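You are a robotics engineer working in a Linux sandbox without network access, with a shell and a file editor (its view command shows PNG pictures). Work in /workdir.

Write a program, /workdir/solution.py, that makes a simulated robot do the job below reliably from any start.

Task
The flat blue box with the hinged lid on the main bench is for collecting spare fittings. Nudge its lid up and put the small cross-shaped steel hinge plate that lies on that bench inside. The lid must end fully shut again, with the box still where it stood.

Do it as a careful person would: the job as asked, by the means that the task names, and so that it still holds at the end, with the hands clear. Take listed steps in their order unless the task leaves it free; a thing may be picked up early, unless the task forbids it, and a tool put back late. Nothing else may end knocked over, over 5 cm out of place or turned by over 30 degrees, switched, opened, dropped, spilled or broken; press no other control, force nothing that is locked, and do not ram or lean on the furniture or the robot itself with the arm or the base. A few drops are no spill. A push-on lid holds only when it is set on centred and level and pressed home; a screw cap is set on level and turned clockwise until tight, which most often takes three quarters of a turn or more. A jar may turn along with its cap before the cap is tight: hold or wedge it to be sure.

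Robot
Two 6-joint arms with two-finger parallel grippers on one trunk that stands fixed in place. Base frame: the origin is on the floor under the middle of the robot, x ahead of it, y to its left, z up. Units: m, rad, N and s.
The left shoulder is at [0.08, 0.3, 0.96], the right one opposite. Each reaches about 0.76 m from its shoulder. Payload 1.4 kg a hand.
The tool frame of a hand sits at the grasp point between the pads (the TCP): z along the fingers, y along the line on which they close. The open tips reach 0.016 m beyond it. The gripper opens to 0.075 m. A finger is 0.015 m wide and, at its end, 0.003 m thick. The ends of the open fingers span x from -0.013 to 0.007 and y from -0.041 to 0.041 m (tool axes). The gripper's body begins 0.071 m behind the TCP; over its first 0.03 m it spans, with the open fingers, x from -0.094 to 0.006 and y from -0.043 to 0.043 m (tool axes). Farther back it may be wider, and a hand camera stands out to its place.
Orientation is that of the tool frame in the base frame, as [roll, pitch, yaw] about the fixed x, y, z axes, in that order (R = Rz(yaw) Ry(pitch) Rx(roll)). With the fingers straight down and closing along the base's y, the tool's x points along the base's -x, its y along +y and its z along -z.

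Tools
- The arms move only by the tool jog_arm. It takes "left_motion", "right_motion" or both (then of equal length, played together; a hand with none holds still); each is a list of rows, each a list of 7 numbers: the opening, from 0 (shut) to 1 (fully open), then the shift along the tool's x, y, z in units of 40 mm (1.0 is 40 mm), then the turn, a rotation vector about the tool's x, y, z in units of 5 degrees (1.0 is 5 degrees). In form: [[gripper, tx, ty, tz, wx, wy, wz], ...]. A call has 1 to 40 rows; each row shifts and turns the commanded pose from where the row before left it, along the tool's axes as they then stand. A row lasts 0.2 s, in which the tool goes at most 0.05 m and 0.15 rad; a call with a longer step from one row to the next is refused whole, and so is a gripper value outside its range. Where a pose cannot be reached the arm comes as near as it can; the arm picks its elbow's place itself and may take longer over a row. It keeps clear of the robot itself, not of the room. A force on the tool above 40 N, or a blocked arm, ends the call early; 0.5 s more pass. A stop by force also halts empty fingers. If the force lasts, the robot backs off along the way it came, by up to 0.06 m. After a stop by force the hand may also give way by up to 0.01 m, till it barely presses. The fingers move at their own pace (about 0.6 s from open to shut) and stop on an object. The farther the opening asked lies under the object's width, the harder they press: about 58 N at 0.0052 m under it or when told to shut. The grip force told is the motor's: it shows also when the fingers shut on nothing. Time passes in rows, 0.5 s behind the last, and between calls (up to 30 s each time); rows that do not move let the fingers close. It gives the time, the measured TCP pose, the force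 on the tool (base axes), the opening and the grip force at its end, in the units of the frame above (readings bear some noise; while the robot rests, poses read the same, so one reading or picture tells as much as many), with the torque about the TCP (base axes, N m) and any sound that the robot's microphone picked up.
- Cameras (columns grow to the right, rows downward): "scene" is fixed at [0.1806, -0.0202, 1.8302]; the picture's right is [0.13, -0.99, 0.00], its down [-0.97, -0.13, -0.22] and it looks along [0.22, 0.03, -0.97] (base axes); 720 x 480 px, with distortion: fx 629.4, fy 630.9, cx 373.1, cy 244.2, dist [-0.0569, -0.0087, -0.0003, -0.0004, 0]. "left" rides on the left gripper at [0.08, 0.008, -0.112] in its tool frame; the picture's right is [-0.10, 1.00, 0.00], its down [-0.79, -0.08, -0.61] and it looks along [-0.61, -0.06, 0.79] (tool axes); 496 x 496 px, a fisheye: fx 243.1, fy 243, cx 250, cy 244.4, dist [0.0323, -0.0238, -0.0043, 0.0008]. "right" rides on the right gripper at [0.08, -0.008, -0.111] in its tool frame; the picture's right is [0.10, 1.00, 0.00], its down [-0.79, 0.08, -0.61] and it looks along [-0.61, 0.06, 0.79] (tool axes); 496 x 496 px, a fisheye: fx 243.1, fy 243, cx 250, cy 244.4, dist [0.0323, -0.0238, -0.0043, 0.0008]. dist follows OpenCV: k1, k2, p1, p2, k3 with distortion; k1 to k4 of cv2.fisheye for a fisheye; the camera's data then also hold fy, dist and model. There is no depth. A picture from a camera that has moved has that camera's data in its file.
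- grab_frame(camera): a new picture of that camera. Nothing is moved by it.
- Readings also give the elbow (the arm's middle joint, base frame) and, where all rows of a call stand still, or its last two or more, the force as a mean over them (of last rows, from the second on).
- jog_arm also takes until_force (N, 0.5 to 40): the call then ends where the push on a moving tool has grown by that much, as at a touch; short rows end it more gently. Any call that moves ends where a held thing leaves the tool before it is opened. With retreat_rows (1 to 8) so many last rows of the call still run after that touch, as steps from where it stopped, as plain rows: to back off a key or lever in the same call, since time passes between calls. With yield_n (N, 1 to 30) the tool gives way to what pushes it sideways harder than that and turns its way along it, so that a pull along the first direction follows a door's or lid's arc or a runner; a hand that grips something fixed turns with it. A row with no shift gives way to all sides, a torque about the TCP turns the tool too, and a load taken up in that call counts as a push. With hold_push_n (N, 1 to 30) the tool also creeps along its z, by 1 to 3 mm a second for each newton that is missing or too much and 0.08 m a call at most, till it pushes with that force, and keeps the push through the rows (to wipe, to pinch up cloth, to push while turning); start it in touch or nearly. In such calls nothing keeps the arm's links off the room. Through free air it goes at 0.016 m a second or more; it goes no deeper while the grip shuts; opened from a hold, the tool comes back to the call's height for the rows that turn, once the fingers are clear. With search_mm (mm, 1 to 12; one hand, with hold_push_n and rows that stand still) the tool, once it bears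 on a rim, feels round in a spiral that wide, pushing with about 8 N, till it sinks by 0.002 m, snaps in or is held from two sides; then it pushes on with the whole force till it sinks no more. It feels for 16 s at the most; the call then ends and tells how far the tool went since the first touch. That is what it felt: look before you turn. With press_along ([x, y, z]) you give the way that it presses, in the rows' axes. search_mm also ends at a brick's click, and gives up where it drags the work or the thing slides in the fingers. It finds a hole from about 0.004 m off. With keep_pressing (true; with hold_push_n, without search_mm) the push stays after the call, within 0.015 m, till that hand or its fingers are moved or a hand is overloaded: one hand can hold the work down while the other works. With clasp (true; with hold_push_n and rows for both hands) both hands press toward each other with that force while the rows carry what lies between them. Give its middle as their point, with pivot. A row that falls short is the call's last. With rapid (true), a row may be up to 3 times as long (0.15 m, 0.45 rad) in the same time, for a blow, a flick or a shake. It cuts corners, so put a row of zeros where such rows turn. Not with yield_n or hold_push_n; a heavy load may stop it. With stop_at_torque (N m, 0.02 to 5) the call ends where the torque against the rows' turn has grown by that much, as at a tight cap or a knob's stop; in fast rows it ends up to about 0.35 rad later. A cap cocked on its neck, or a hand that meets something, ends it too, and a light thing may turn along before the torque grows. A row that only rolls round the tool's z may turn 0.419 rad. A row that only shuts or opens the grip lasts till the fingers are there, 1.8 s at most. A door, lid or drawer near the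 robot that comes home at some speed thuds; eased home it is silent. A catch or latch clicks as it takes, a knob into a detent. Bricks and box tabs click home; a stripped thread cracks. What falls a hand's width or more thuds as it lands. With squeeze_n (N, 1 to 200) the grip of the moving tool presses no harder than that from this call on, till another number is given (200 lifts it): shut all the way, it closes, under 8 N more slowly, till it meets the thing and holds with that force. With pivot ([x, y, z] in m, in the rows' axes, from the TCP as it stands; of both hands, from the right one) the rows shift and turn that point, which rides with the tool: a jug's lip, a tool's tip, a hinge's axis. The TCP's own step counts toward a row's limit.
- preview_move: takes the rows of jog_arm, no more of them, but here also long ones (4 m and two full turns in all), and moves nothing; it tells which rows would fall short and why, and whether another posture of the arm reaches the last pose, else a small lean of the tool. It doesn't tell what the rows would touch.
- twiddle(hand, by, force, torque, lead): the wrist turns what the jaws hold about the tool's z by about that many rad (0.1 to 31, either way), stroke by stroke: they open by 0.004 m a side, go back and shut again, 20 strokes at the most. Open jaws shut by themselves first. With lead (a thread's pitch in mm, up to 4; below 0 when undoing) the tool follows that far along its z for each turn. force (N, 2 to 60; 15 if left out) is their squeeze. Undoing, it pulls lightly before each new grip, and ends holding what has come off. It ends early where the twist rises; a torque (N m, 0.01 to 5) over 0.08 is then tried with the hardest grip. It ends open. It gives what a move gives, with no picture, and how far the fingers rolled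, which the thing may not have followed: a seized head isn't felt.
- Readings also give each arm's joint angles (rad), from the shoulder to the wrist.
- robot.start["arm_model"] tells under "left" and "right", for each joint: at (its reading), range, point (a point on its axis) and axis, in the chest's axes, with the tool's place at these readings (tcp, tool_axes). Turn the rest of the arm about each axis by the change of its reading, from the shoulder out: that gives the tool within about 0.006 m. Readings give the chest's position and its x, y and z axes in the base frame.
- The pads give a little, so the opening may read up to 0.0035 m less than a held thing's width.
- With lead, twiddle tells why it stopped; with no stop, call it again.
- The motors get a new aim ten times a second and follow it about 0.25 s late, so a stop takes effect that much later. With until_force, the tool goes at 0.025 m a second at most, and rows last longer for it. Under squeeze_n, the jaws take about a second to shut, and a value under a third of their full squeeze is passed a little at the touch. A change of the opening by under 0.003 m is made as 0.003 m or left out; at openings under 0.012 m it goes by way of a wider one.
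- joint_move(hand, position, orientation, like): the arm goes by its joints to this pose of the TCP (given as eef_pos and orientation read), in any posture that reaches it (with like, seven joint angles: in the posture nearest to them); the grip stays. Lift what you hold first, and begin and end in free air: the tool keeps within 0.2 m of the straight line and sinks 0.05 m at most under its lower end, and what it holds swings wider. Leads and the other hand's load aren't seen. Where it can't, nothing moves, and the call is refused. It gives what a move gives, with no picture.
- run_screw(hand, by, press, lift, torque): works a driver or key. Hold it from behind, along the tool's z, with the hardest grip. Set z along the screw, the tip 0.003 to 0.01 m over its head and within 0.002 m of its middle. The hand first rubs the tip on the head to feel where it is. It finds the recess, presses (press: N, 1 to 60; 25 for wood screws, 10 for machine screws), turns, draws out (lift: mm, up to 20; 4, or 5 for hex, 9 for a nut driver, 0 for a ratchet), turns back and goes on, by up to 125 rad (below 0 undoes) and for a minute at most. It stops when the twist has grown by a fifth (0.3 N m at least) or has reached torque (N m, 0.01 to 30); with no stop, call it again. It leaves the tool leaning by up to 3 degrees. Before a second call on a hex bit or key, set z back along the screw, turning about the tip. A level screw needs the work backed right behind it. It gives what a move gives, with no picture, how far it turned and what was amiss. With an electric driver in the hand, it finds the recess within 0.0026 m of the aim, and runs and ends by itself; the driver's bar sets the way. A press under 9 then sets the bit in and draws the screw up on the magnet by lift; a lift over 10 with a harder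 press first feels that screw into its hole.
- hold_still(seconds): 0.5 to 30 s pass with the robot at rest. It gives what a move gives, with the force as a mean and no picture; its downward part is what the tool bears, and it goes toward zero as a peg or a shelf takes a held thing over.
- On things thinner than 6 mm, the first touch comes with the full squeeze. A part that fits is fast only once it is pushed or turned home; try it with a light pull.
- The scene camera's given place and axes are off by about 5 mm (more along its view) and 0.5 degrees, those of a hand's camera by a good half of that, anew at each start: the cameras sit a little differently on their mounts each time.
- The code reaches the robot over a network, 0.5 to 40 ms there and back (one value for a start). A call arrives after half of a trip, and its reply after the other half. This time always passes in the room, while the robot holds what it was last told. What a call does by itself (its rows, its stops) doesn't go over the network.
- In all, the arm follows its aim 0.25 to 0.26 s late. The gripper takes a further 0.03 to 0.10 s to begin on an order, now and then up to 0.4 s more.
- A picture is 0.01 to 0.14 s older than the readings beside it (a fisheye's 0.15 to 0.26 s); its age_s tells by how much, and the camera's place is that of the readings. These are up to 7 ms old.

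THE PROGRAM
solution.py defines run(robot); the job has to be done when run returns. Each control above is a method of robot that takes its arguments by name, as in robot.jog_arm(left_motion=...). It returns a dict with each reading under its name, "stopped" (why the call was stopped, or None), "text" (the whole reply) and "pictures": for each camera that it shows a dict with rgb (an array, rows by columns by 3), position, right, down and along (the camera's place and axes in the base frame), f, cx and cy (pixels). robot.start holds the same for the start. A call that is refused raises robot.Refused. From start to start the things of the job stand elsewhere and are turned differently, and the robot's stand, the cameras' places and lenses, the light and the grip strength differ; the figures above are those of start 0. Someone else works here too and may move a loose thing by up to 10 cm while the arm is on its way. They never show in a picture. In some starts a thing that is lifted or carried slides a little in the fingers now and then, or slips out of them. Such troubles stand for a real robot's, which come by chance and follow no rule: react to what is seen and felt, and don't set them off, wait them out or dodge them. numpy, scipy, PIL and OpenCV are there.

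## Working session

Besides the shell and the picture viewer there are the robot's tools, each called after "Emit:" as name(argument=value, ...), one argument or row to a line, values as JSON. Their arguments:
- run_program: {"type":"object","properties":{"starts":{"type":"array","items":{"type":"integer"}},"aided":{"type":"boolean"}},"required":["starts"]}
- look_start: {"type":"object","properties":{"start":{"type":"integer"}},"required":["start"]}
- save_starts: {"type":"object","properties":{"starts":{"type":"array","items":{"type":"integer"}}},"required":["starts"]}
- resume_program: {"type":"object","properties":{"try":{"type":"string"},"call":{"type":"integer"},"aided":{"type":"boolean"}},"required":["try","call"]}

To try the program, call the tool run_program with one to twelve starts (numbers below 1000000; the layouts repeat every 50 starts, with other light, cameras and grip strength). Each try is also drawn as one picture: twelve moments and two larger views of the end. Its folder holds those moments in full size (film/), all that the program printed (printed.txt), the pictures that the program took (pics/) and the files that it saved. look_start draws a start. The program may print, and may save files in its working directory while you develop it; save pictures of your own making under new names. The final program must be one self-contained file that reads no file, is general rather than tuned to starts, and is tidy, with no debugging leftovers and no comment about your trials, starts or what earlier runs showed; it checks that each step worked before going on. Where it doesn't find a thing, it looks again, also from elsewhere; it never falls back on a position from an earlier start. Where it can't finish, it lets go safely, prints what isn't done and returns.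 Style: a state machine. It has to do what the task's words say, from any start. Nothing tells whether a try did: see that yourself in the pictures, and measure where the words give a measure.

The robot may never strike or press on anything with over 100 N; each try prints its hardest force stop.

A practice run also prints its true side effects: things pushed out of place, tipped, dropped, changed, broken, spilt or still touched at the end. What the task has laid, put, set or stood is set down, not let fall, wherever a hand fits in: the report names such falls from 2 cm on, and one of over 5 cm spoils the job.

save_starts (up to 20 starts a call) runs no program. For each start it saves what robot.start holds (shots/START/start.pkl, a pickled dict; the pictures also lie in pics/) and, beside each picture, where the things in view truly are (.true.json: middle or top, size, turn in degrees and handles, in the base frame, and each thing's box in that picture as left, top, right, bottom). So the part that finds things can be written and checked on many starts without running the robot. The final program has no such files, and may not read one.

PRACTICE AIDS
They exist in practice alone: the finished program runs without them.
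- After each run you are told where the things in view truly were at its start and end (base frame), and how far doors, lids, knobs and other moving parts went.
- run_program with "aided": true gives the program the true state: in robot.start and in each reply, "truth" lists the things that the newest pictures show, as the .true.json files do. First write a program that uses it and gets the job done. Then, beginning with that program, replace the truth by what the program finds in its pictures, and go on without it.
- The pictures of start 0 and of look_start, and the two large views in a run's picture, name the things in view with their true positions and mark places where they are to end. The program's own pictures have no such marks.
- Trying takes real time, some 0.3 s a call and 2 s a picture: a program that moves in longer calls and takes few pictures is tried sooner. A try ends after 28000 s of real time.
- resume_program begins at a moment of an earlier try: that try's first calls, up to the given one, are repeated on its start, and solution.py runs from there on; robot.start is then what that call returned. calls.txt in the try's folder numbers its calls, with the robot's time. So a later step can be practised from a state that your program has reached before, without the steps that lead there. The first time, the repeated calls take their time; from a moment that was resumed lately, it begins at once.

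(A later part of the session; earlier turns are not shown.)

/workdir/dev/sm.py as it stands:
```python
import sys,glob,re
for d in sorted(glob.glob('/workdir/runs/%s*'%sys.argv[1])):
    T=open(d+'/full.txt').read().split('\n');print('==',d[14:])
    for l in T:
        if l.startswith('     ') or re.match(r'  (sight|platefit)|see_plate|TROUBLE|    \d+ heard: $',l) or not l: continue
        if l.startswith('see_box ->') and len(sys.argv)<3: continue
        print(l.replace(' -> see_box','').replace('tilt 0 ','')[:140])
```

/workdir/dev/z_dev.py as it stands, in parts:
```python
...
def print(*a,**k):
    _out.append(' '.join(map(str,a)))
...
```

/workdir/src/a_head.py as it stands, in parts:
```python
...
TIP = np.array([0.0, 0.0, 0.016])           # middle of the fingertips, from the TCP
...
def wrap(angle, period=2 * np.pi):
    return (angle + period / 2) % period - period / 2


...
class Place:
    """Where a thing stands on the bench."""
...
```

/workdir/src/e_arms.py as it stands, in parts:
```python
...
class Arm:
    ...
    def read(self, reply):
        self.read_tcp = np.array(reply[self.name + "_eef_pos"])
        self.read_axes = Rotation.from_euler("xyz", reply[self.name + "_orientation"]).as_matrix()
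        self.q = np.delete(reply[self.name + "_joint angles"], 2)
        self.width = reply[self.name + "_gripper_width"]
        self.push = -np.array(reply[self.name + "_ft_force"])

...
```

```bash
cd /workdir; python3 dev/sm.py 066 | cut -c1-220 | head -250
```

```text
== 066_start2
draw_plate: the plate is no longer where it was
draw_plate: the plate is no longer where it was
draw_plate: the plate is no longer where it was
draw_plate: the plate is no longer where it was
draw_plate: the plate is no longer where it was
bring_box #42 t82 true (516 -8 -86.0) lid -0.0 plate [0.631, 0.097, 0.884] t0
bring_box #59 t107 true (492 4 -29.4) lid -0.0 plate [0.631, 0.097, 0.884] t0
bring_box #80 t134 true (474 -25 -14.5) lid -0.0 plate [0.631, 0.097, 0.884] t0
bring_box #99 t161 true (539 -14 -0.6) lid -0.0 plate [0.631, 0.097, 0.884] t0
bring_box #119 t188 true (496 -3 0.0) lid -0.0 plate [0.631, 0.097, 0.884] t0
bring_box #140 t216 true (539 -7 9.7) lid -0.0 plate [0.631, 0.097, 0.884] t0
bring_box #167 t254 true (496 2 10.4) lid -0.0 plate [0.631, 0.097, 0.884] t0
bring_box #185 t279 true (494 9 51.5) lid -0.0 plate [0.631, 0.097, 0.884] t0
bring_box #205 t305 true (499 9 -270.0) lid -0.0 plate [0.631, 0.097, 0.884] t0
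unlatch #240 t344 true (500 10 -270.0) lid 2.6 plate [0.631, 0.097, 0.884] t0
  gap 6.0 2.6
raise_lid #284 t394 true (504 8 -268.9) lid 105.0 plate [0.631, 0.097, 0.884] t0
lower_lid #331 t452 true (504 7 -268.3) lid 2.6 plate [0.631, 0.097, 0.884] t0
    342 heard: click
  gap 1.3 -0.0
press_lid #347 t480 true (504 7 -268.3) lid -0.0 plate [0.631, 0.097, 0.884] t0
return_box #365 t504 true (494 -15 34.8) lid -0.0 plate [0.631, 0.097, 0.884] t0
return_box #383 t527 true (477 13 20.4) lid -0.0 plate [0.631, 0.097, 0.884] t0
return_box #403 t553 true (491 4 -1.1) lid -0.0 plate [0.631, 0.097, 0.884] t0
return_box #421 t578 true (495 -9 -36.9) lid -0.0 plate [0.631, 0.097, 0.884] t0
return_box #440 t603 true (497 -10 -80.8) lid -0.0 plate [0.631, 0.097, 0.884] t0
return_box #461 t629 true (590 -59 -76.1) lid -0.0 plate [0.631, 0.097, 0.884] t0
!! 473 stopped in row 2 (left hand): the arm was blocked (hand on something outside); the commanded pose is []
!! 474 stopped in row 4 (left hand): the arm was blocked (hand on something outside); the commanded pose is []
return_box #477 t652 true (590 -59 -75.5) lid -0.0 plate [0.631, 0.097, 0.884] t0
!! 491 stopped in row 1 (left hand): the arm was blocked (hand on something outside); the commanded pose is []
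return_box #495 t676 true (585 -59 -78.5) lid -0.0 plate [0.631, 0.097, 0.884] t0
Done: the plate is in the box, which is shut and in its place.
end #497 t681  plate [0.631, 0.097, 0.884] t0 cpu 46
== 066_start30
draw_plate #29 t35 true (527 -262 -201.2) lid -0.0 plate [0.643, 0.007, 0.884] t0
!! 40 stopped in row 4 (left hand): the arm was blocked; the commanded pose is now the measured one []
draw_plate #45 t63 true (527 -262 -201.2) lid -0.0 plate [0.635, 0.021, 0.884] t0
draw_plate #65 t94 true (527 -262 -201.2) lid -0.0 plate [0.638, 0.019, 0.884] t0
draw_plate #90 t131 true (527 -262 -201.2) lid -0.0 plate [0.642, 0.016, 0.884] t0
draw_plate #121 t172 true (527 -262 -201.2) lid -0.0 plate [0.645, 0.014, 0.884] t0
bring_box #139 t201 true (529 -259 -200.4) lid -0.0 plate [0.645, 0.014, 0.884] t0
bring_box #165 t241 true (519 -25 -194.5) lid -0.0 plate [0.645, 0.014, 0.884] t0
bring_box #221 t325 true (516 -7 -233.9) lid -0.0 plate [0.645, 0.014, 0.884] t0
!! 222 None ['left hand out of reach, approached as far as the arm can: row 2 (row 2: joint 4 at its end (1 is at the shoulder); short by 0.
bring_box #323 t495 true (520 -11 89.4) lid -0.0 plate [0.645, 0.014, 0.884] t0
unlatch #353 t528 true (513 -13 -268.3) lid 2.6 plate [0.645, 0.014, 0.884] t0
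  gap 5.8 2.6
raise_lid #401 t581 true (517 -14 -268.9) lid 105.0 plate [0.645, 0.014, 0.884] t0
draw_plate: the plate is out of reach
draw_plate: the plate is out of reach
draw_plate: the plate is out of reach
lower_lid #698 t1079 true (434 -21 -268.3) lid 105.0 tilt 0
see_box: the box is not to be seen
see_box: the box is not to be seen
see_box: the box is not to be seen
see_box: the box is not to be seen
see_box: the box is not to be seen
see_box: the box is not to be seen
see_box: the box is not to be seen
see_box: the box is not to be seen
see_box: the box is not to be seen
see_box: the box is not to be seen
see_box: the box is not to be seen
see_box: the box is not to be seen
Not done: the plate is not in the box; the lid is not shut; the box is not back in its place
end #747 t1132  plate [0.645, 0.014, 0.884] t0 cpu 156
== 066_start72
draw_plate: the plate is no longer where it was
bring_box #28 t40 true (535 -14 81.4) lid -0.0 plate [0.545, 0.18, 0.884] t0
bring_box #48 t66 true (517 -2 -268.9) lid -0.0 plate [0.545, 0.18, 0.884] t0
unlatch #79 t102 true (521 -3 -269.4) lid 2.6 plate [0.545, 0.18, 0.884] t0
  gap 6.4 2.6
raise_lid #126 t154 true (522 -1 -268.3) lid 105.0 plate [0.545, 0.18, 0.884] t0
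pick_plate -> put_plate #146 t177 true (522 -1 -268.3) lid 105.0 plate [0.545, 0.178, 0.904] t0
put_plate #164 t196 true (522 -1 -268.3) lid 105.0 plate [0.508, 0.027, 0.888] t0
lower_lid #206 t236 true (517 51 -270.6) lid 9.9 plate [0.503, 0.079, 0.888] t0
press_lid: the right arm can't reach
press_lid: the right arm can't reach
press_lid: the right arm can't reach
press_lid: the right arm can't reach
    223 heard: click
return_box #233 t266 true (544 -61 82.5) lid -0.0 tilt 0
return_box #252 t289 true (543 -61 82.5) lid -0.0 tilt 0
return_box #274 t315 true (543 -61 82.5) lid -0.0 tilt 0
return_box #293 t338 true (540 -60 83.1) lid -0.0 tilt 0
Not done: the lid is not shut
end #295 t343  cpu 21
== 066_start9
draw_plate: the plate is no longer where it was
draw_plate #29 t41 true (610 -32 -89.4) lid -0.0 plate [0.683, 0.167, 0.884] t0
draw_plate: the plate is no longer where it was
draw_plate: the plate is no longer where it was
draw_plate: the plate is no longer where it was
bring_box: the tab is on the other side
bring_box #65 t125 true (606 -29 -86.6) lid -0.0 plate [0.683, 0.167, 0.884] t0
!! 75 stopped in row 5 (left hand): the arm was blocked (hand on something outside); the commanded pose is []
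!! 76 stopped in row 4 (left hand): the arm was blocked (hand on something outside); the commanded pose is []
bring_box #79 t149 true (606 -29 -86.6) lid -0.0 plate [0.683, 0.167, 0.884] t0
!! 89 stopped in row 5 (left hand): the arm was blocked (hand on something outside); the commanded pose is []
!! 90 stopped in row 4 (left hand): the arm was blocked (hand on something outside); the commanded pose is []
bring_box #94 t174 true (595 -27 -80.8) lid -0.0 plate [0.683, 0.167, 0.884] t0
!! 105 stopped in row 5 (left hand): the arm was blocked (hand on something outside); the commanded pose is []
!! 106 stopped in row 4 (left hand): the arm was blocked (hand on something outside); the commanded pose is []
bring_box #111 t199 true (595 -27 -80.3) lid -0.0 plate [0.683, 0.167, 0.884] t0
!! 122 stopped in row 5 (left hand): the arm was blocked (hand on something outside); the commanded pose is []
bring_box #126 t222 true (595 -27 -80.3) lid -0.0 plate [0.683, 0.167, 0.884] t0
bring_box #142 t247 true (549 -31 -109.9) lid -0.0 plate [0.683, 0.167, 0.884] t0
bring_box #160 t271 true (516 0 -109.3) lid -0.0 plate [0.683, 0.167, 0.884] t0
bring_box #181 t297 true (519 -10 -161.9) lid -0.0 plate [0.683, 0.167, 0.884] t0
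bring_box #197 t320 true (519 -10 -161.9) lid -0.0 plate [0.683, 0.167, 0.884] t0
bring_box #211 t341 true (519 -11 -161.9) lid -0.0 plate [0.683, 0.167, 0.884] t0
bring_box #228 t365 true (519 -10 -161.9) lid -0.0 plate [0.683, 0.167, 0.884] t0
bring_box #245 t389 true (519 -10 -161.9) lid -0.0 plate [0.683, 0.167, 0.884] t0
bring_box #261 t412 true (519 -10 -161.9) lid -0.0 plate [0.683, 0.167, 0.884] t0
return_box #281 t438 true (519 10 -125.6) lid -0.0 plate [0.683, 0.167, 0.884] t0
return_box #300 t462 true (518 5 -88.9) lid -0.0 plate [0.683, 0.167, 0.884] t0
return_box #321 t488 true (600 -47 -105.7) lid -0.0 plate [0.683, 0.167, 0.884] t0
!! 334 stopped in row 2 (right hand): the arm was blocked (hand on something outside); the commanded pose i []
return_box #338 t512 true (597 -47 -108.1) lid -0.0 plate [0.683, 0.167, 0.884] t0
return_box #356 t536 true (514 -3 -106.8) lid -0.0 plate [0.683, 0.167, 0.884] t0
return_box #379 t564 true (588 -36 -113.5) lid -0.0 plate [0.683, 0.167, 0.884] t0
return_box #398 t589 true (515 1 -113.0) lid -0.0 plate [0.683, 0.167, 0.884] t0
return_box #416 t612 true (522 4 -86.6) lid -0.0 plate [0.683, 0.167, 0.884] t0
return_box #438 t639 true (603 -42 -101.5) lid -0.0 plate [0.683, 0.167, 0.884] t0
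!! 456 stopped in row 1 (right hand): the arm was blocked (hand on something outside); the commanded pose i []
return_box #460 t666 true (601 -42 -102.1) lid -0.0 plate [0.683, 0.167, 0.884] t0
!! 472 stopped in row 1 (right hand): the arm was blocked (hand on something outside); the commanded pose i []
return_box #476 t688 true (599 -43 -103.3) lid -0.0 plate [0.683, 0.167, 0.884] t0
return_box #499 t715 true (597 -41 -102.8) lid -0.0 plate [0.683, 0.167, 0.884] t0
!! 508 stopped in row 5 (right hand): the arm was blocked (hand on something outside); the commanded pose i []
!! 509 stopped in row 4 (right hand): the arm was blocked (hand on something outside); the commanded pose i []
return_box #512 t735 true (597 -42 -103.3) lid -0.0 plate [0.683, 0.167, 0.884] t0
!! 522 stopped in row 2 (right hand): the arm was blocked (hand on something outside); the commanded pose i []
return_box #526 t756 true (597 -42 -103.9) lid -0.0 plate [0.683, 0.167, 0.884] t0
Not done: the plate is not in the box; the box is not back in its place
end #528 t761  plate [0.683, 0.167, 0.884] t0 cpu 50
```

```bash
cd /workdir; ls -ld --time-style=full-iso runs/06* | awk '{print $6,$7,$9}'; ls runs/066_start2 | head -30; cat runs/066_start2/printed.txt | tail -30 | cut -c1-300
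```

```text
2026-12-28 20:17:05.049439108 runs/060_start72
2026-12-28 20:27:56.205462907 runs/061_start72
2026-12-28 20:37:53.741484746 runs/062_start72
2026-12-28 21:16:46.417570004 runs/063_start72
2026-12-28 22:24:33.221718642 runs/064_start72
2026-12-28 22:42:47.253758628 runs/065_start72
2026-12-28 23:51:32.333909396 runs/066_start2
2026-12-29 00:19:32.589970808 runs/066_start30
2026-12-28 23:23:43.417848399 runs/066_start72
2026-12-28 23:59:13.925926267 runs/066_start9
calls.txt
film
film.png
fit005.png
fit009.png
fit013.png
fit017.png
fit021.png
full.txt
log.pkl
pics
printed.txt
solution.py
draw_plate: the plate is no longer where it was / draw_plate: the plate is no longer where it was / draw_plate: the plate is no longer where it was / draw_plate: the plate is no longer where it was / draw_plate: the plate is no longer where it was / !! 473 stopped in row 2 (left hand): the arm was b
```

```bash
cd /workdir; head -60 runs/066_start2/full.txt | cut -c1-200; echo; grep -n "platefit\|TROUBLE" runs/066_start9/full.txt | head -20 | cut -c1-200; echo; grep -n "platefit\|TROUBLE" runs/066_start30/full.txt | head -20 | cut -c1-200
```

```text
see_box -> see_plate seen (571 -59 -80.1) lid 0 votes 35 #3 t4  plate [0.631, 0.097, 0.884] t0
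see_plate -> draw_plate plate (620 99 79.0) #3 t4  plate [0.631, 0.097, 0.884] t0
  platefit 5 [20 70 0] [36 56 6] [  5.1   2.4 -10.6] match 0.23 doubt [23 21 24]
TROUBLE in draw_plate the plate is no longer where it was #5 t11 true (583 -60 -80.2) lid -0.0 tilt 0 plate [0.631, 0.097, 0.884] t0
draw_plate: the plate is no longer where it was
see_box -> see_plate seen (571 -59 -80.1) lid 0 votes 71 #7 t15  plate [0.631, 0.097, 0.884] t0
see_plate -> draw_plate plate (620 99 79.0) #7 t15  plate [0.631, 0.097, 0.884] t0
  platefit 9 [20 70 0] [36 59 6] [  4.4   2.4 -10.5] match 0.23 doubt [22 21 24]
TROUBLE in draw_plate the plate is no longer where it was #9 t22 true (583 -60 -80.2) lid -0.0 tilt 0 plate [0.631, 0.097, 0.884] t0
draw_plate: the plate is no longer where it was
see_box -> see_plate seen (571 -59 -80.1) lid 0 votes 106 #11 t26  plate [0.631, 0.097, 0.884] t0
see_plate -> draw_plate plate (620 99 79.0) #11 t26  plate [0.631, 0.097, 0.884] t0
  platefit 13 [23 70 0] [38 57 6] [  5.1   1.9 -10.2] match 0.19 doubt [21 19 15]
TROUBLE in draw_plate the plate is no longer where it was #13 t32 true (583 -60 -80.2) lid -0.0 tilt 0 plate [0.631, 0.097, 0.884] t0
draw_plate: the plate is no longer where it was
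see_box -> see_plate seen (571 -59 -80.1) lid 0 votes 141 #15 t37  plate [0.631, 0.097, 0.884] t0
see_plate -> draw_plate plate (620 99 79.0) #15 t37  plate [0.631, 0.097, 0.884] t0
  platefit 17 [22 70 0] [37 58 6] [  4.8   1.4 -10.6] match 0.19 doubt [22 21 23]
TROUBLE in draw_plate the plate is no longer where it was #17 t43 true (583 -60 -80.2) lid -0.0 tilt 0 plate [0.631, 0.097, 0.884] t0
draw_plate: the plate is no longer where it was
see_box -> see_plate seen (571 -59 -80.1) lid 0 votes 177 #19 t48  plate [0.631, 0.097, 0.884] t0
see_plate -> draw_plate plate (620 99 79.0) #19 t48  plate [0.631, 0.097, 0.884] t0
  platefit 21 [23 70 0] [39 56 7] [  5.1   2.  -10.4] match 0.20 doubt [17 20 21]
TROUBLE in draw_plate the plate is no longer where it was #21 t54 true (583 -60 -80.2) lid -0.0 tilt 0 plate [0.631, 0.097, 0.884] t0
draw_plate: the plate is no longer where it was
see_box -> see_plate seen (571 -59 -80.1) lid 0 votes 212 #23 t58  plate [0.631, 0.097, 0.884] t0
see_plate -> bring_box plate (620 99 79.0) #23 t58  plate [0.631, 0.097, 0.884] t0
  sight 25 left [-12 3 -2] [0.6 1.3 0.3] m97/91+6
  sight 26 right [-12 1 2] [ 0.5  0.3 -0.6] m157/163+3
bring_box -> see_box #42 t82 true (516 -8 -86.0) lid -0.0 tilt 0 plate [0.631, 0.097, 0.884] t0
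see_box -> see_plate seen (504 -7 -85.8) lid 0 votes 246 #44 t88  plate [0.631, 0.097, 0.884] t0
see_plate -> bring_box plate (620 99 79.0) #44 t88  plate [0.631, 0.097, 0.884] t0
  sight 46 left [-12 6 -2] [0.7 1.4 0.8] m163/157+6
  sight 47 right [-14 1 2] [ 0.4  0.1 -1.4] m113/109+14
bring_box -> see_box #59 t107 true (492 4 -29.4) lid -0.0 tilt 0 plate [0.631, 0.097, 0.884] t0
see_box -> see_plate seen (480 6 -29.3) lid 0 votes 284 #61 t112  plate [0.631, 0.097, 0.884] t0
see_plate -> bring_box plate (620 99 79.0) #61 t112  plate [0.631, 0.097, 0.884] t0
  sight 63 left [-12 7 -2] [0.8 1.7 0.3] m148/144+6
  sight 64 right [-13 0 0] [-0.3  0.3 -0.8] m275/266+13
bring_box -> see_box #80 t134 true (474 -25 -14.5) lid -0.0 tilt 0 plate [0.631, 0.097, 0.884] t0
see_box -> see_plate seen (462 -23 -14.2) lid 0 votes 316 #82 t139  plate [0.631, 0.097, 0.884] t0
see_plate -> bring_box plate (620 99 79.0) #82 t139  plate [0.631, 0.097, 0.884] t0
  sight 84 left [-14 4 -3] [1.1 0.8 0.7] m280/269+16
  sight 85 right [-14 1 0] [ 0.4 -0.1 -1.3] m203/191+13
bring_box -> see_box #99 t161 true (539 -14 -0.6) lid -0.0 tilt 0 plate [0.631, 0.097, 0.884] t0
see_box -> see_plate seen (527 -13 -0.9) lid 0 votes 346 #101 t166  plate [0.631, 0.097, 0.884] t0
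see_plate -> bring_box plate (620 99 79.0) #101 t166  plate [0.631, 0.097, 0.884] t0
  sight 103 left [-11 7 -2] [0.4 0.9 1.1] m98/95+5
  sight 104 right [-9 2 -1] [ 1.   0.1 -0.2] m157/158+0
bring_box -> see_box #119 t188 true (496 -3 0.0) lid -0.0 tilt 0 plate [0.631, 0.097, 0.884] t0
see_box -> see_plate seen (484 -2 -0.3) lid 0 votes 378 #121 t193  plate [0.631, 0.097, 0.884] t0
see_plate -> bring_box plate (620 99 79.0) #121 t193  plate [0.631, 0.097, 0.884] t0
  sight 123 left [-12 3 -3] [0.9 1.1 0.1] m329/313+16
  sight 124 right [-13 -0 1] [ 0.3  0.2 -0.4] m139/130+9
bring_box -> see_box #140 t216 true (539 -7 9.7) lid -0.0 tilt 0 plate [0.631, 0.097, 0.884] t0
see_box -> see_plate seen (527 -5 9.6) lid 0 votes 407 #142 t221  plate [0.631, 0.097, 0.884] t0
  sight 146 left [-15 4 -2] [0.4 1.4 0.5] m104/97+7
see_plate -> bring_box plate (618 103 75.0) #148 t233  plate [0.631, 0.097, 0.884] t0
  sight 150 left [-8 5 -4] [-0.2  1.   0.7] m153/150+3
  sight 151 right [-13 2 0] [ 0.7 -0.3 -1.6] m94/86+8

3:  platefit 5 [9 5 0] [-4 12 12] [ 0.9 -1.2  4.2] match 0.94 doubt [18 15 20]
4:  platefit 8 [-38 49 12] [-31 28 6] [-0.6  7.2 26.5] match 0.84 doubt [25 18 20]
5:TROUBLE in draw_plate the plate is no longer where it was #8 t12 true (610 -32 -89.4) lid -0.0 tilt 0 plate [0.692, 0.166, 0.884] t0
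9:  platefit 12 [3 4 0] [-7 16 14] [ 0.5 -0.9  5. ] match 0.94 doubt [15 15 18]
10:  platefit 15 [2 26 14] [1 17 14] [ 1.4 -0.3  4.4] match 0.90 doubt [7 10 9]
14:  platefit 33 [-46 55 14] [-39 40 10] [1.6 3.  4.5] match 0.69 doubt [20 20 27]
15:TROUBLE in draw_plate the plate is no longer where it was #33 t55 true (610 -32 -89.4) lid -0.0 tilt 0 plate [0.683, 0.167, 0.884] t0
19:  platefit 37 [5 2 0] [-4 14 14] [-0.2 -1.3  3.4] match 0.94 doubt [16 15 20]
20:  platefit 40 [-45 63 14] [-41 46 13] [3.6 1.9 2.6] match 0.71 doubt [17 18 24]
21:TROUBLE in draw_plate the plate is no longer where it was #40 t72 true (610 -32 -89.4) lid -0.0 tilt 0 plate [0.683, 0.167, 0.884] t0
25:  platefit 44 [3 5 0] [-5 14 11] [ 0.3 -1.3  3.8] match 0.94 doubt [18 15 20]
26:  platefit 47 [-43 57 11] [-40 43 12] [2.6 2.7 4. ] match 0.72 doubt [16 17 20]
27:TROUBLE in draw_plate the plate is no longer where it was #47 t89 true (610 -32 -89.4) lid -0.0 tilt 0 plate [0.683, 0.167, 0.884] t0
31:TROUBLE in sight the tab is on the other side #51 t102 true (610 -32 -89.4) lid -0.0 tilt 0 plate [0.683, 0.167, 0.884] t0
32:TROUBLE in bring_box the tab is on the other side #51 t102 true (610 -32 -89.4) lid -0.0 tilt 0 plate [0.683, 0.167, 0.884] t0

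3:  platefit 5 [1 -3 0] [-4 10 14] [-0.2 -3.5 -0.9] match 0.93 doubt [17 16 17]
4:  platefit 8 [-2 16 14] [-2 11 10] [ 2.2 -3.1  0.2] match 0.92 doubt [7 9 10]
8:  platefit 33 [-4 14 10] [-5 14 11] [ 2.5 -3.7  1.4] match 0.92 doubt [17 15 12]
9:  platefit 36 [-2 3 11] [-3 9 17] [ 2.7 -4.6  1.4] match 0.90 doubt [9 9 9]
14:  platefit 49 [-6 6 17] [-7 9 19] [ 2.4 -4.4  1.7] match 0.94 doubt [15 14 15]
15:  platefit 53 [-6 14 19] [-4 9 15] [ 2.8 -4.   2.4] match 0.91 doubt [7 9 10]
19:  platefit 69 [-5 8 15] [-5 8 13] [ 1.8 -4.2  0.5] match 0.93 doubt [12 14 13]
20:  platefit 71 [-3 8 13] [-3 10 16] [ 2.4 -4.1  1.5] match 0.92 doubt [9 9 11]
24:  platefit 94 [-8 19 16] [-8 13 8] [ 2.3 -4.1  2.4] match 0.93 doubt [13 13 12]
25:  platefit 100 [-4 9 8] [-5 9 9] [ 2.8 -4.1  2.5] match 0.91 doubt [8 9 10]
40:TROUBLE in see_plate the plate is not to be seen #177 t266  plate [0.645, 0.014, 0.884] t0
45:TROUBLE in see_plate the plate is not to be seen #189 t287  plate [0.645, 0.014, 0.884] t0
57:TROUBLE in see_plate the plate is not to be seen #235 t350  plate [0.645, 0.014, 0.884] t0
62:TROUBLE in see_plate the plate is not to be seen #247 t370  plate [0.645, 0.014, 0.884] t0
67:TROUBLE in see_plate the plate is not to be seen #259 t391  plate [0.645, 0.014, 0.884] t0
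72:TROUBLE in see_plate the plate is not to be seen #271 t413  plate [0.645, 0.014, 0.884] t0
77:TROUBLE in see_plate the plate is not to be seen #283 t434  plate [0.645, 0.014, 0.884] t0
82:TROUBLE in see_plate the plate is not to be seen #295 t455  plate [0.645, 0.014, 0.884] t0
164:TROUBLE in see_plate the plate is not to be seen #413 t606  plate [0.645, 0.014, 0.884] t0
169:TROUBLE in see_plate the plate is not to be seen #425 t628  plate [0.645, 0.014, 0.884] t0
```

```bash
cd /workdir; cat > dev/lg.py <<'E'
import sys,pickle,glob,numpy as np
exec(''.join(open(f).read() for f in sorted(glob.glob('/workdir/src/[a-f]_*.py'))))
np.set_printoptions(precision=3,suppress=True,linewidth=200)
def load(run): return pickle.load(open(glob.glob('/workdir/runs/%s*/log.pkl'%run)[0],'rb'))
def mm(v): return '['+' '.join('%4.0f'%x for x in np.asarray(v)*1e3)+']'
def nn(v): return '['+' '.join('%3.0f'%x for x in np.asarray(v))+']'
def tbox(T):
    g=lambda n:next((x for x in T or [] if x['name']==n and 'centre' in x),None)
    B,L=g('lunch box'),g('lunch box lid')
    if not B or not L: return None
    d=np.array(L['pivot'])-B['centre'];y=np.arctan2(-d[1],-d[0])-np.pi/2;ax=L['axis'];y2=np.arctan2(ax[1],ax[0])
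    return Place(*B['centre'][:2],y+wrap(y2-y,np.pi)),L.get('now')
def tplate(T):
    P=next((x for x in T or [] if x['name']=='hinge plate' and 'centre' in x),None);return P and P['centre']
def fp(b): return 'None' if b is None else '(%.0f %.0f %.1f)'%(b.x*1e3,b.y*1e3,np.degrees(wrap(b.yaw)))
def show(L,a,b,hands=('left','right')):
    for i in range(a,b):
        n,k,o=L[i];s='%d %s'%(i,n[:4])
        if n=='grab_frame': print(s,k['camera']);continue
        for h in hands:
            R=Rotation.from_euler('xyz',o[h+'_orientation']).as_matrix();tip=np.array(o[h+'_eef_pos'])+R@TIP
            s+=' |%s%s t%2.0f F%s'%('*' if h+'_motion' in k else ' ',mm(tip-[0,0,.88]),np.degrees(np.arccos(-R[2,2])),nn(-np.array(o[h+'_ft_force'])))
        t=tbox(o.get('truth'));p=tplate(o.get('truth'))
        print(s,len(k.get('left_motion',k.get('right_motion',[]))),t and fp(t[0]),t and t[1],'STOP' if o['stopped'] else '')
if __name__=='__main__':
    show(load(sys.argv[1]),int(sys.argv[2]),int(sys.argv[3]))
E
python3 dev/lg.py 066_start9 162 212
```

```text
162 grab scene
163 jog_ |*[ 495   90  109] t38 F[  4  -2   3] |*[ 534  -85  116] t32 F[ -7  -2  -5] 20 (516 0 -109.3) -0.0 
164 grab left
165 grab right
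166 jog_ |*[ 500   90   90] t39 F[  1   0  -2] |*[ 534  -85   81] t31 F[ -8  -3  -3] 3 (516 0 -109.3) -0.0 
167 jog_ |*[ 499   89   82] t38 F[ -0  -0  -3] |*[ 532  -85   87] t32 F[ -8  -2  -2] 1 (516 0 -109.3) -0.0 
168 jog_ | [ 499   90   82] t38 F[ -1  -1  -2] |*[ 532  -84   89] t32 F[ -2  -1   0] 1 (516 0 -109.3) -0.0 
169 jog_ |*[ 498   90   72] t38 F[  1  -0 -16] |*[ 524  -87   77] t31 F[  1   2 -12] 5 (516 0 -109.3) -0.0 
170 jog_ |*[ 525   87   72] t39 F[  8  -2 -12] |*[ 520  -92   78] t34 F[ -6   1  -9] 3 (528 -8 -118.9) -0.0 
171 jog_ |*[ 561   78   72] t40 F[  6  -2 -11] |*[ 481  -82   78] t34 F[ -6   1  -9] 4 (526 -12 -143.1) -0.0 
172 jog_ |*[ 580   63   72] t40 F[  7  -5 -10] |*[ 452  -60   78] t34 F[ -4   0  -9] 3 (519 -10 -161.4) -0.0 
173 jog_ |*[ 579   63   72] t40 F[  0  -1 -13] |*[ 451  -60   78] t34 F[ -4  -0 -10] 1 (519 -10 -161.4) -0.0 
174 jog_ |*[ 579   62   72] t40 F[ -1  -2 -14] |*[ 451  -60   78] t35 F[ -5   0  -8] 1 (519 -10 -161.4) -0.0 
175 jog_ |*[ 579   62   72] t41 F[ -1  -3 -13] |*[ 451  -60   78] t35 F[ -5  -0  -8] 1 (518 -10 -161.4) -0.0 
176 jog_ |*[ 579   62   72] t41 F[  2  -4 -11] |*[ 451  -61   79] t35 F[ -5  -1  -9] 1 (518 -10 -161.4) -0.0 
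177 jog_ |*[ 579   62   72] t41 F[ -0  -3 -12] |*[ 451  -61   79] t35 F[ -6  -2  -8] 1 (518 -10 -161.4) -0.0 
178 jog_ |*[ 581   65   72] t39 F[  8  -4 -12] |*[ 453  -62   78] t34 F[  3   1  -7] 2 (518 -10 -161.4) -0.0 
179 jog_ |*[ 583   65   75] t40 F[ 11  -5   1] |*[ 451  -61   85] t34 F[ -2  -2  -1] 3 (519 -10 -161.9) -0.0 
180 jog_ |*[ 583   64  101] t39 F[  6  -2   2] |*[ 450  -61  122] t34 F[  4   2   2] 3 (519 -10 -161.9) -0.0 
181 jog_ | [ 583   64  101] t39 F[  6  -4   3] |*[ 452  -63  113] t32 F[  7   4   4] 1 (519 -10 -161.9) -0.0 
182 jog_ |*[ 293  483  120] t15 F[ -4  -1  -2] |*[ 290 -482  125] t16 F[ -2   2  -0] 24 None None 
183 grab scene
184 jog_ |*[ 480   28  103] t48 F[  7  -3   3] |*[ 555  -45  112] t59 F[  6   1   2] 24 (519 -10 -161.9) -0.0 
185 grab left
186 grab right
187 jog_ |*[ 483   22   83] t49 F[ -2   1  -3] |*[ 559  -44   96] t60 F[ -4  -0  -3] 3 (519 -10 -161.9) -0.0 
188 jog_ | [ 483   22   82] t49 F[ -0  -0  -2] |*[ 558  -43   91] t60 F[ -3   1  -3] 1 (519 -10 -161.9) -0.0 
189 jog_ |*[ 489   19   72] t51 F[  0   0 -12] |*[ 564  -40   80] t62 F[ -2  -1 -11] 5 (519 -10 -161.9) -0.0 
190 jog_ |*[ 503   36   72] t51 F[  2  -1  -9] |*[ 534  -49   80] t62 F[ -3  -2 -12] 3 (519 -10 -161.9) -0.0 
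191 jog_ |*[ 524   45   72] t51 F[  3  -1  -9] |*[ 505  -53   81] t62 F[ -3  -0 -11] 3 (519 -10 -161.9) -0.0 
192 jog_ |*[ 524   45   72] t51 F[ -0   1 -11] |*[ 503  -51   81] t62 F[ -0   0 -11] 1 (519 -10 -161.9) -0.0 
193 jog_ |*[ 524   44   72] t52 F[ -4   2 -11] |*[ 503  -50   80] t62 F[  2   0  -9] 1 (519 -10 -161.9) -0.0 
194 jog_ |*[ 532   40   72] t52 F[  4  -2 -10] |*[ 504  -48   81] t62 F[  2   0 -10] 2 (519 -10 -161.9) -0.0 
195 jog_ |*[ 534   38   76] t51 F[  2  -1  -2] |*[ 505  -47   85] t62 F[ -1   1  -1] 3 (519 -10 -161.9) -0.0 
196 jog_ |*[ 531   40   99] t49 F[  6  -2   2] |*[ 502  -49  100] t60 F[  5   0   4] 3 (519 -10 -161.9) -0.0 
197 jog_ | [ 531   40   99] t49 F[  4  -2   1] |*[ 507  -49  117] t60 F[ -5   0   0] 1 (519 -10 -161.9) -0.0 
198 jog_ |*[ 296  478  120] t15 F[ -1  -0  -1] |*[ 296 -479  136] t17 F[ -2   1  -2] 22 None None 
199 grab scene
200 jog_ |*[ 480   25  102] t48 F[  9  -4   2] |*[ 556  -46  127] t60 F[  4   1   2] 24 (519 -10 -161.9) -0.0 
201 grab left
202 grab right
203 jog_ |*[ 481   22   83] t49 F[ -1   1  -3] |*[ 560  -44  109] t61 F[ -3   0  -2] 3 (519 -10 -161.9) -0.0 
204 jog_ | [ 481   23   82] t49 F[  0   0  -1] |*[ 559  -43   93] t60 F[ -3  -0  -3] 1 (519 -10 -161.9) -0.0 
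205 jog_ |*[ 488   19   72] t51 F[ -3   1 -11] |*[ 563  -40   80] t61 F[  2   0 -12] 5 (519 -11 -161.9) -0.0 
206 jog_ |*[ 502   37   72] t52 F[  2  -1 -11] |*[ 537  -48   80] t61 F[ -3  -1 -10] 3 (519 -11 -161.9) -0.0 
207 jog_ |*[ 523   45   71] t52 F[  3  -1 -10] |*[ 505  -51   81] t62 F[ -4   0 -11] 3 (519 -11 -161.9) -0.0 
208 jog_ |*[ 531   41   71] t52 F[  5  -2  -9] |*[ 506  -47   80] t61 F[  3   2  -9] 2 (519 -11 -161.9) -0.0 
209 jog_ |*[ 536   36   75] t52 F[  8  -1   1] |*[ 505  -42   85] t61 F[ -0   0   0] 3 (519 -11 -161.9) -0.0 
210 jog_ |*[ 530   40   96] t49 F[  7  -3   4] |*[ 504  -45  103] t59 F[  5   2   4] 3 (519 -11 -161.9) -0.0 
211 jog_ |*[ 531   41  104] t49 F[  4  -1   3] |*[ 506  -47  113] t59 F[ -0   1   2] 1 (519 -11 -161.9) -0.0 
```

```bash
cd /workdir; sed -i "s/print(s,len(k.get('left_motion',k.get('right_motion',\[\]))),t and fp(t\[0\]),t and t\[1\],/print(s,len(k.get('left_motion',k.get('right_motion',[]))),t and fp(t[0]),t and t[1],p and mm(np.array(p)-[0,0,.88]),/" dev/lg.py; cat >> dev/lg.py <<'E'
E
sed -i 's/show(load(sys.argv\[1\]),int(sys.argv\[2\]),int(sys.argv\[3\]))/show(load(sys.argv[1]),int(sys.argv[2]),int(sys.argv[3]),sys.argv[4:] or ("left","right"))/' dev/lg.py; python3 dev/lg.py 066_start30 3 66 left; python3 dev/lg.py 066_start9 10 30 left
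```

```text
3 grab scene
4 jog_ |*[ 640   15   70] t43 F[ -8   4  -2] 30 (527 -262 158.8) -0.0 [ 637   11    4] 
5 grab left
6 jog_ |*[ 641    5   33] t41 F[  2  -0  -1] 3 (527 -262 158.8) -0.0 [ 637   11    4] 
7 jog_ |*[ 641    4   24] t41 F[ 12  -6   3] 1 (527 -262 158.8) -0.0 [ 637   11    4] 
8 grab left
9 jog_ |*[ 640   -0   10] t43 F[ -5   2  -1] 2 (527 -262 158.8) -0.0 [ 638    9    4] 
10 jog_ |*[ 640    0   10] t43 F[ -8   4  -0] 1 (527 -262 158.8) -0.0 [ 638    9    4] 
11 jog_ |*[ 637    2   11] t43 F[-11   4   2] 1 (527 -262 158.8) -0.0 [ 637   10    4] 
12 jog_ |*[ 634    2   13] t42 F[ -2   1   0] 1 (527 -262 158.8) -0.0 [ 637   10    4] 
13 jog_ |*[ 638    2   17] t43 F[  4  -1   3] 1 (527 -262 158.8) -0.0 [ 637   10    4] 
14 jog_ |*[ 642    2    6] t44 F[  4  -1  -6] 5 (527 -262 158.8) -0.0 [ 643    7    4] 
15 jog_ |*[ 627   27   -1] t44 F[ -8   4  -6] 3 (527 -262 158.8) -0.0 [ 643    7    4] 
16 jog_ |*[ 614   48   -2] t45 F[-10   7  -3] 3 (527 -262 158.8) -0.0 [ 643    7    4] 
17 jog_ |*[ 598   82   -2] t46 F[-10   7  -2] 4 (527 -262 158.8) -0.0 [ 643    7    4] 
18 jog_ |*[ 586  117   -2] t46 F[ -8   6  -4] 4 (527 -262 158.8) -0.0 [ 643    7    4] 
19 jog_ |*[ 577  147   -3] t46 F[ -4   5  -3] 3 (527 -262 158.8) -0.0 [ 643    7    4] 
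20 jog_ |*[ 565  181   -3] t45 F[ -6   4  -3] 3 (527 -262 158.8) -0.0 [ 643    7    4] 
21 jog_ |*[ 553  211   -3] t45 F[ -4   4  -3] 3 (527 -262 158.8) -0.0 [ 643    7    4] 
22 jog_ |*[ 552  212   -3] t45 F[ -6   3  -3] 1 (527 -262 158.8) -0.0 [ 643    7    4] 
23 jog_ |*[ 552  212   -3] t45 F[ -4   2  -3] 1 (527 -262 158.8) -0.0 [ 643    7    4] 
24 jog_ |*[ 552  212   -4] t45 F[ -4   1  -4] 1 (527 -262 158.8) -0.0 [ 643    7    4] 
25 jog_ |*[ 552  212   -3] t45 F[ -5   0  -4] 1 (527 -262 158.8) -0.0 [ 643    7    4] 
26 jog_ |*[ 552  211   -3] t45 F[ -3   0  -4] 1 (527 -262 158.8) -0.0 [ 643    7    4] 
27 jog_ |*[ 552  210   -3] t44 F[ -4  -1  -5] 2 (527 -262 158.8) -0.0 [ 643    7    4] 
28 jog_ |*[ 553  208   -2] t44 F[  1  -2  -1] 3 (527 -262 158.8) -0.0 [ 643    7    4] 
29 jog_ |*[ 552  209   30] t44 F[  3  -1   3] 3 (527 -262 158.8) -0.0 [ 643    7    4] 
30 jog_ |*[ 295  464  112] t12 F[ -3  -2  -1] 36 (527 -262 158.8) -0.0 [ 643    7    4] 
31 grab scene
32 jog_ |*[ 644    1   72] t52 F[ 11  -4   2] 28 (527 -262 158.8) -0.0 [ 643    7    4] 
33 grab left
34 jog_ |*[ 649   -5   45] t53 F[ -3   1  -2] 3 (527 -262 158.8) -0.0 [ 643    7    4] 
35 jog_ |*[ 647   -5   29] t52 F[  8  -2   2] 1 (527 -262 158.8) -0.0 [ 643    7    4] 
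36 grab left
37 jog_ |*[ 646   -3   14] t52 F[ -0   0  -2] 2 (527 -262 158.8) -0.0 [ 643    7    4] 
38 jog_ |*[ 647   -2   10] t52 F[ -0   0  -2] 1 (527 -262 158.8) -0.0 [ 644    7    4] 
39 jog_ |*[ 653   -5    5] t54 F[  3  -2 -11] 5 (527 -262 158.8) -0.0 [ 644    7    4] 
40 jog_ |*[ 646   10   14] t58 F[ -1   0  -0] 4 (527 -262 158.8) -0.0 [ 635   21    4] STOP
41 jog_ |*[ 647    9    4] t54 F[  7  -3 -10] 5 (527 -262 158.8) -0.0 [ 635   21    5] 
42 jog_ |*[ 645   12    8] t52 F[ 11  -4  -0] 3 (527 -262 158.8) -0.0 [ 635   21    4] 
43 jog_ |*[ 642   14   22] t50 F[ 10  -3   2] 3 (527 -262 158.8) -0.0 [ 635   21    4] 
44 jog_ |*[ 647   10   26] t50 F[ -5   1  -0] 1 (527 -262 158.8) -0.0 [ 635   21    4] 
45 jog_ |*[ 647    9   36] t51 F[ -1   0   1] 1 (527 -262 158.8) -0.0 [ 635   21    4] 
46 jog_ |*[ 298  468  121] t11 F[ -5  -3  -2] 28 (527 -262 158.8) -0.0 [ 635   21    4] 
47 grab scene
48 jog_ |*[ 638   11   65] t44 F[-10   4  -0] 30 (527 -262 158.8) -0.0 [ 635   21    4] 
49 grab left
50 jog_ |*[ 637   12   19] t42 F[ -0  -0   2] 3 (527 -262 158.8) -0.0 [ 635   21    4] 
51 jog_ |*[ 641   10   28] t43 F[  3  -1   2] 1 (527 -262 158.8) -0.0 [ 635   21    4] 
52 jog_ |*[ 640   12   22] t43 F[-12   5  -1] 1 (527 -262 158.8) -0.0 [ 635   21    4] 
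53 grab left
54 jog_ |*[ 638   13   11] t43 F[-10   4  -1] 2 (527 -262 158.8) -0.0 [ 636   20    4] 
55 jog_ |*[ 640   12    6] t45 F[ -2   1  -7] 5 (527 -262 158.8) -0.0 [ 638   20    4] 
56 jog_ |*[ 623   39   -2] t44 F[ -6   2  -4] 3 (527 -262 158.8) -0.0 [ 638   19    4] 
57 jog_ |*[ 615   52   -3] t46 F[ -8   6  -4] 3 (527 -262 158.8) -0.0 [ 638   19    4] 
58 jog_ |*[ 597   91   -3] t46 F[ -7   6  -3] 4 (527 -262 158.8) -0.0 [ 638   19    4] 
59 jog_ |*[ 585  122   -3] t46 F[ -6   6  -2] 3 (527 -262 158.8) -0.0 [ 638   19    4] 
60 jog_ |*[ 574  158   -3] t46 F[ -7   5  -3] 3 (527 -262 158.8) -0.0 [ 638   19    4] 
61 jog_ |*[ 566  184   -3] t46 F[ -8   5  -3] 3 (527 -262 158.8) -0.0 [ 638   19    4] 
62 jog_ |*[ 555  210   -4] t45 F[ -1   5  -4] 3 (527 -262 158.8) -0.0 [ 638   19    4] 
63 jog_ |*[ 554  210   -3] t44 F[ -7   0  -4] 2 (527 -262 158.8) -0.0 [ 638   19    4] 
64 jog_ |*[ 549  210   -0] t44 F[ -2  -1   2] 3 (527 -262 158.8) -0.0 [ 638   19    4] 
65 jog_ |*[ 546  211   33] t43 F[  1  -0   2] 3 (527 -262 158.8) -0.0 [ 638   19    4] 
10 grab scene
11 jog_ |*[ 699  173   74] t51 F[ 13  -1   3] 28 (610 -32 -89.4) -0.0 [ 692  166    4] 
12 grab left
13 jog_ |*[ 708  157   39] t52 F[ -8   1  -2] 3 (610 -32 -89.4) -0.0 [ 692  166    4] 
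14 jog_ |*[ 705  152   25] t51 F[ -0  -0  -2] 1 (610 -32 -89.4) -0.0 [ 692  166    4] 
15 grab left
16 jog_ |*[ 703  150   10] t54 F[ -9   1  -1] 2 (610 -32 -89.4) -0.0 [ 693  166    4] 
17 jog_ |*[ 698  150   10] t53 F[-12   1   0] 1 (610 -32 -89.4) -0.0 [ 692  166    4] 
18 jog_ |*[ 699  150    6] t53 F[  2  -1  -9] 5 (610 -32 -89.4) -0.0 [ 692  166    4] 
19 jog_ |*[ 675  157    5] t55 F[ -9   2  -5] 3 (610 -32 -89.4) -0.0 [ 683  167    4] 
20 jog_ |*[ 639  168   -3] t54 F[-10   2  -3] 4 (610 -32 -89.4) -0.0 [ 683  167    4] 
21 jog_ |*[ 609  181   -3] t54 F[-10   2  -3] 3 (610 -32 -89.4) -0.0 [ 683  167    4] 
22 jog_ |*[ 581  193   -3] t53 F[ -7   2  -3] 3 (610 -32 -89.4) -0.0 [ 683  167    4] 
23 jog_ |*[ 551  204   -3] t53 F[ -9   2  -2] 3 (610 -32 -89.4) -0.0 [ 683  167    4] 
24 jog_ |*[ 551  204   -3] t53 F[ -7   1  -3] 1 (610 -32 -89.4) -0.0 [ 683  167    4] 
25 jog_ |*[ 551  204   -3] t53 F[ -6   2  -3] 1 (610 -32 -89.4) -0.0 [ 683  167    4] 
26 jog_ |*[ 551  202   -3] t53 F[ -1  -0  -4] 2 (610 -32 -89.4) -0.0 [ 683  167    4] 
27 jog_ |*[ 553  201   -1] t53 F[ -1  -0   2] 3 (610 -32 -89.4) -0.0 [ 683  167    4] 
28 jog_ |*[ 539  202   17] t50 F[  2  -0   3] 3 (610 -32 -89.4) -0.0 [ 683  167    4] 
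29 jog_ |*[ 550  201   30] t52 F[  2  -1   3] 1 (610 -32 -89.4) -0.0 [ 683  167    4] 
```

```bash
cd /workdir; python3 - <<'E'
import cv2,numpy as np
ims=[cv2.resize(cv2.imread(f),(660,660)) for f in ('runs/066_start2/fit005.png','runs/066_start9/fit040.png','runs/066_start30/fit008.png')]
cv2.imwrite('/tmp/a.png',np.hstack(ims))
E
```

```text
(no output)
```

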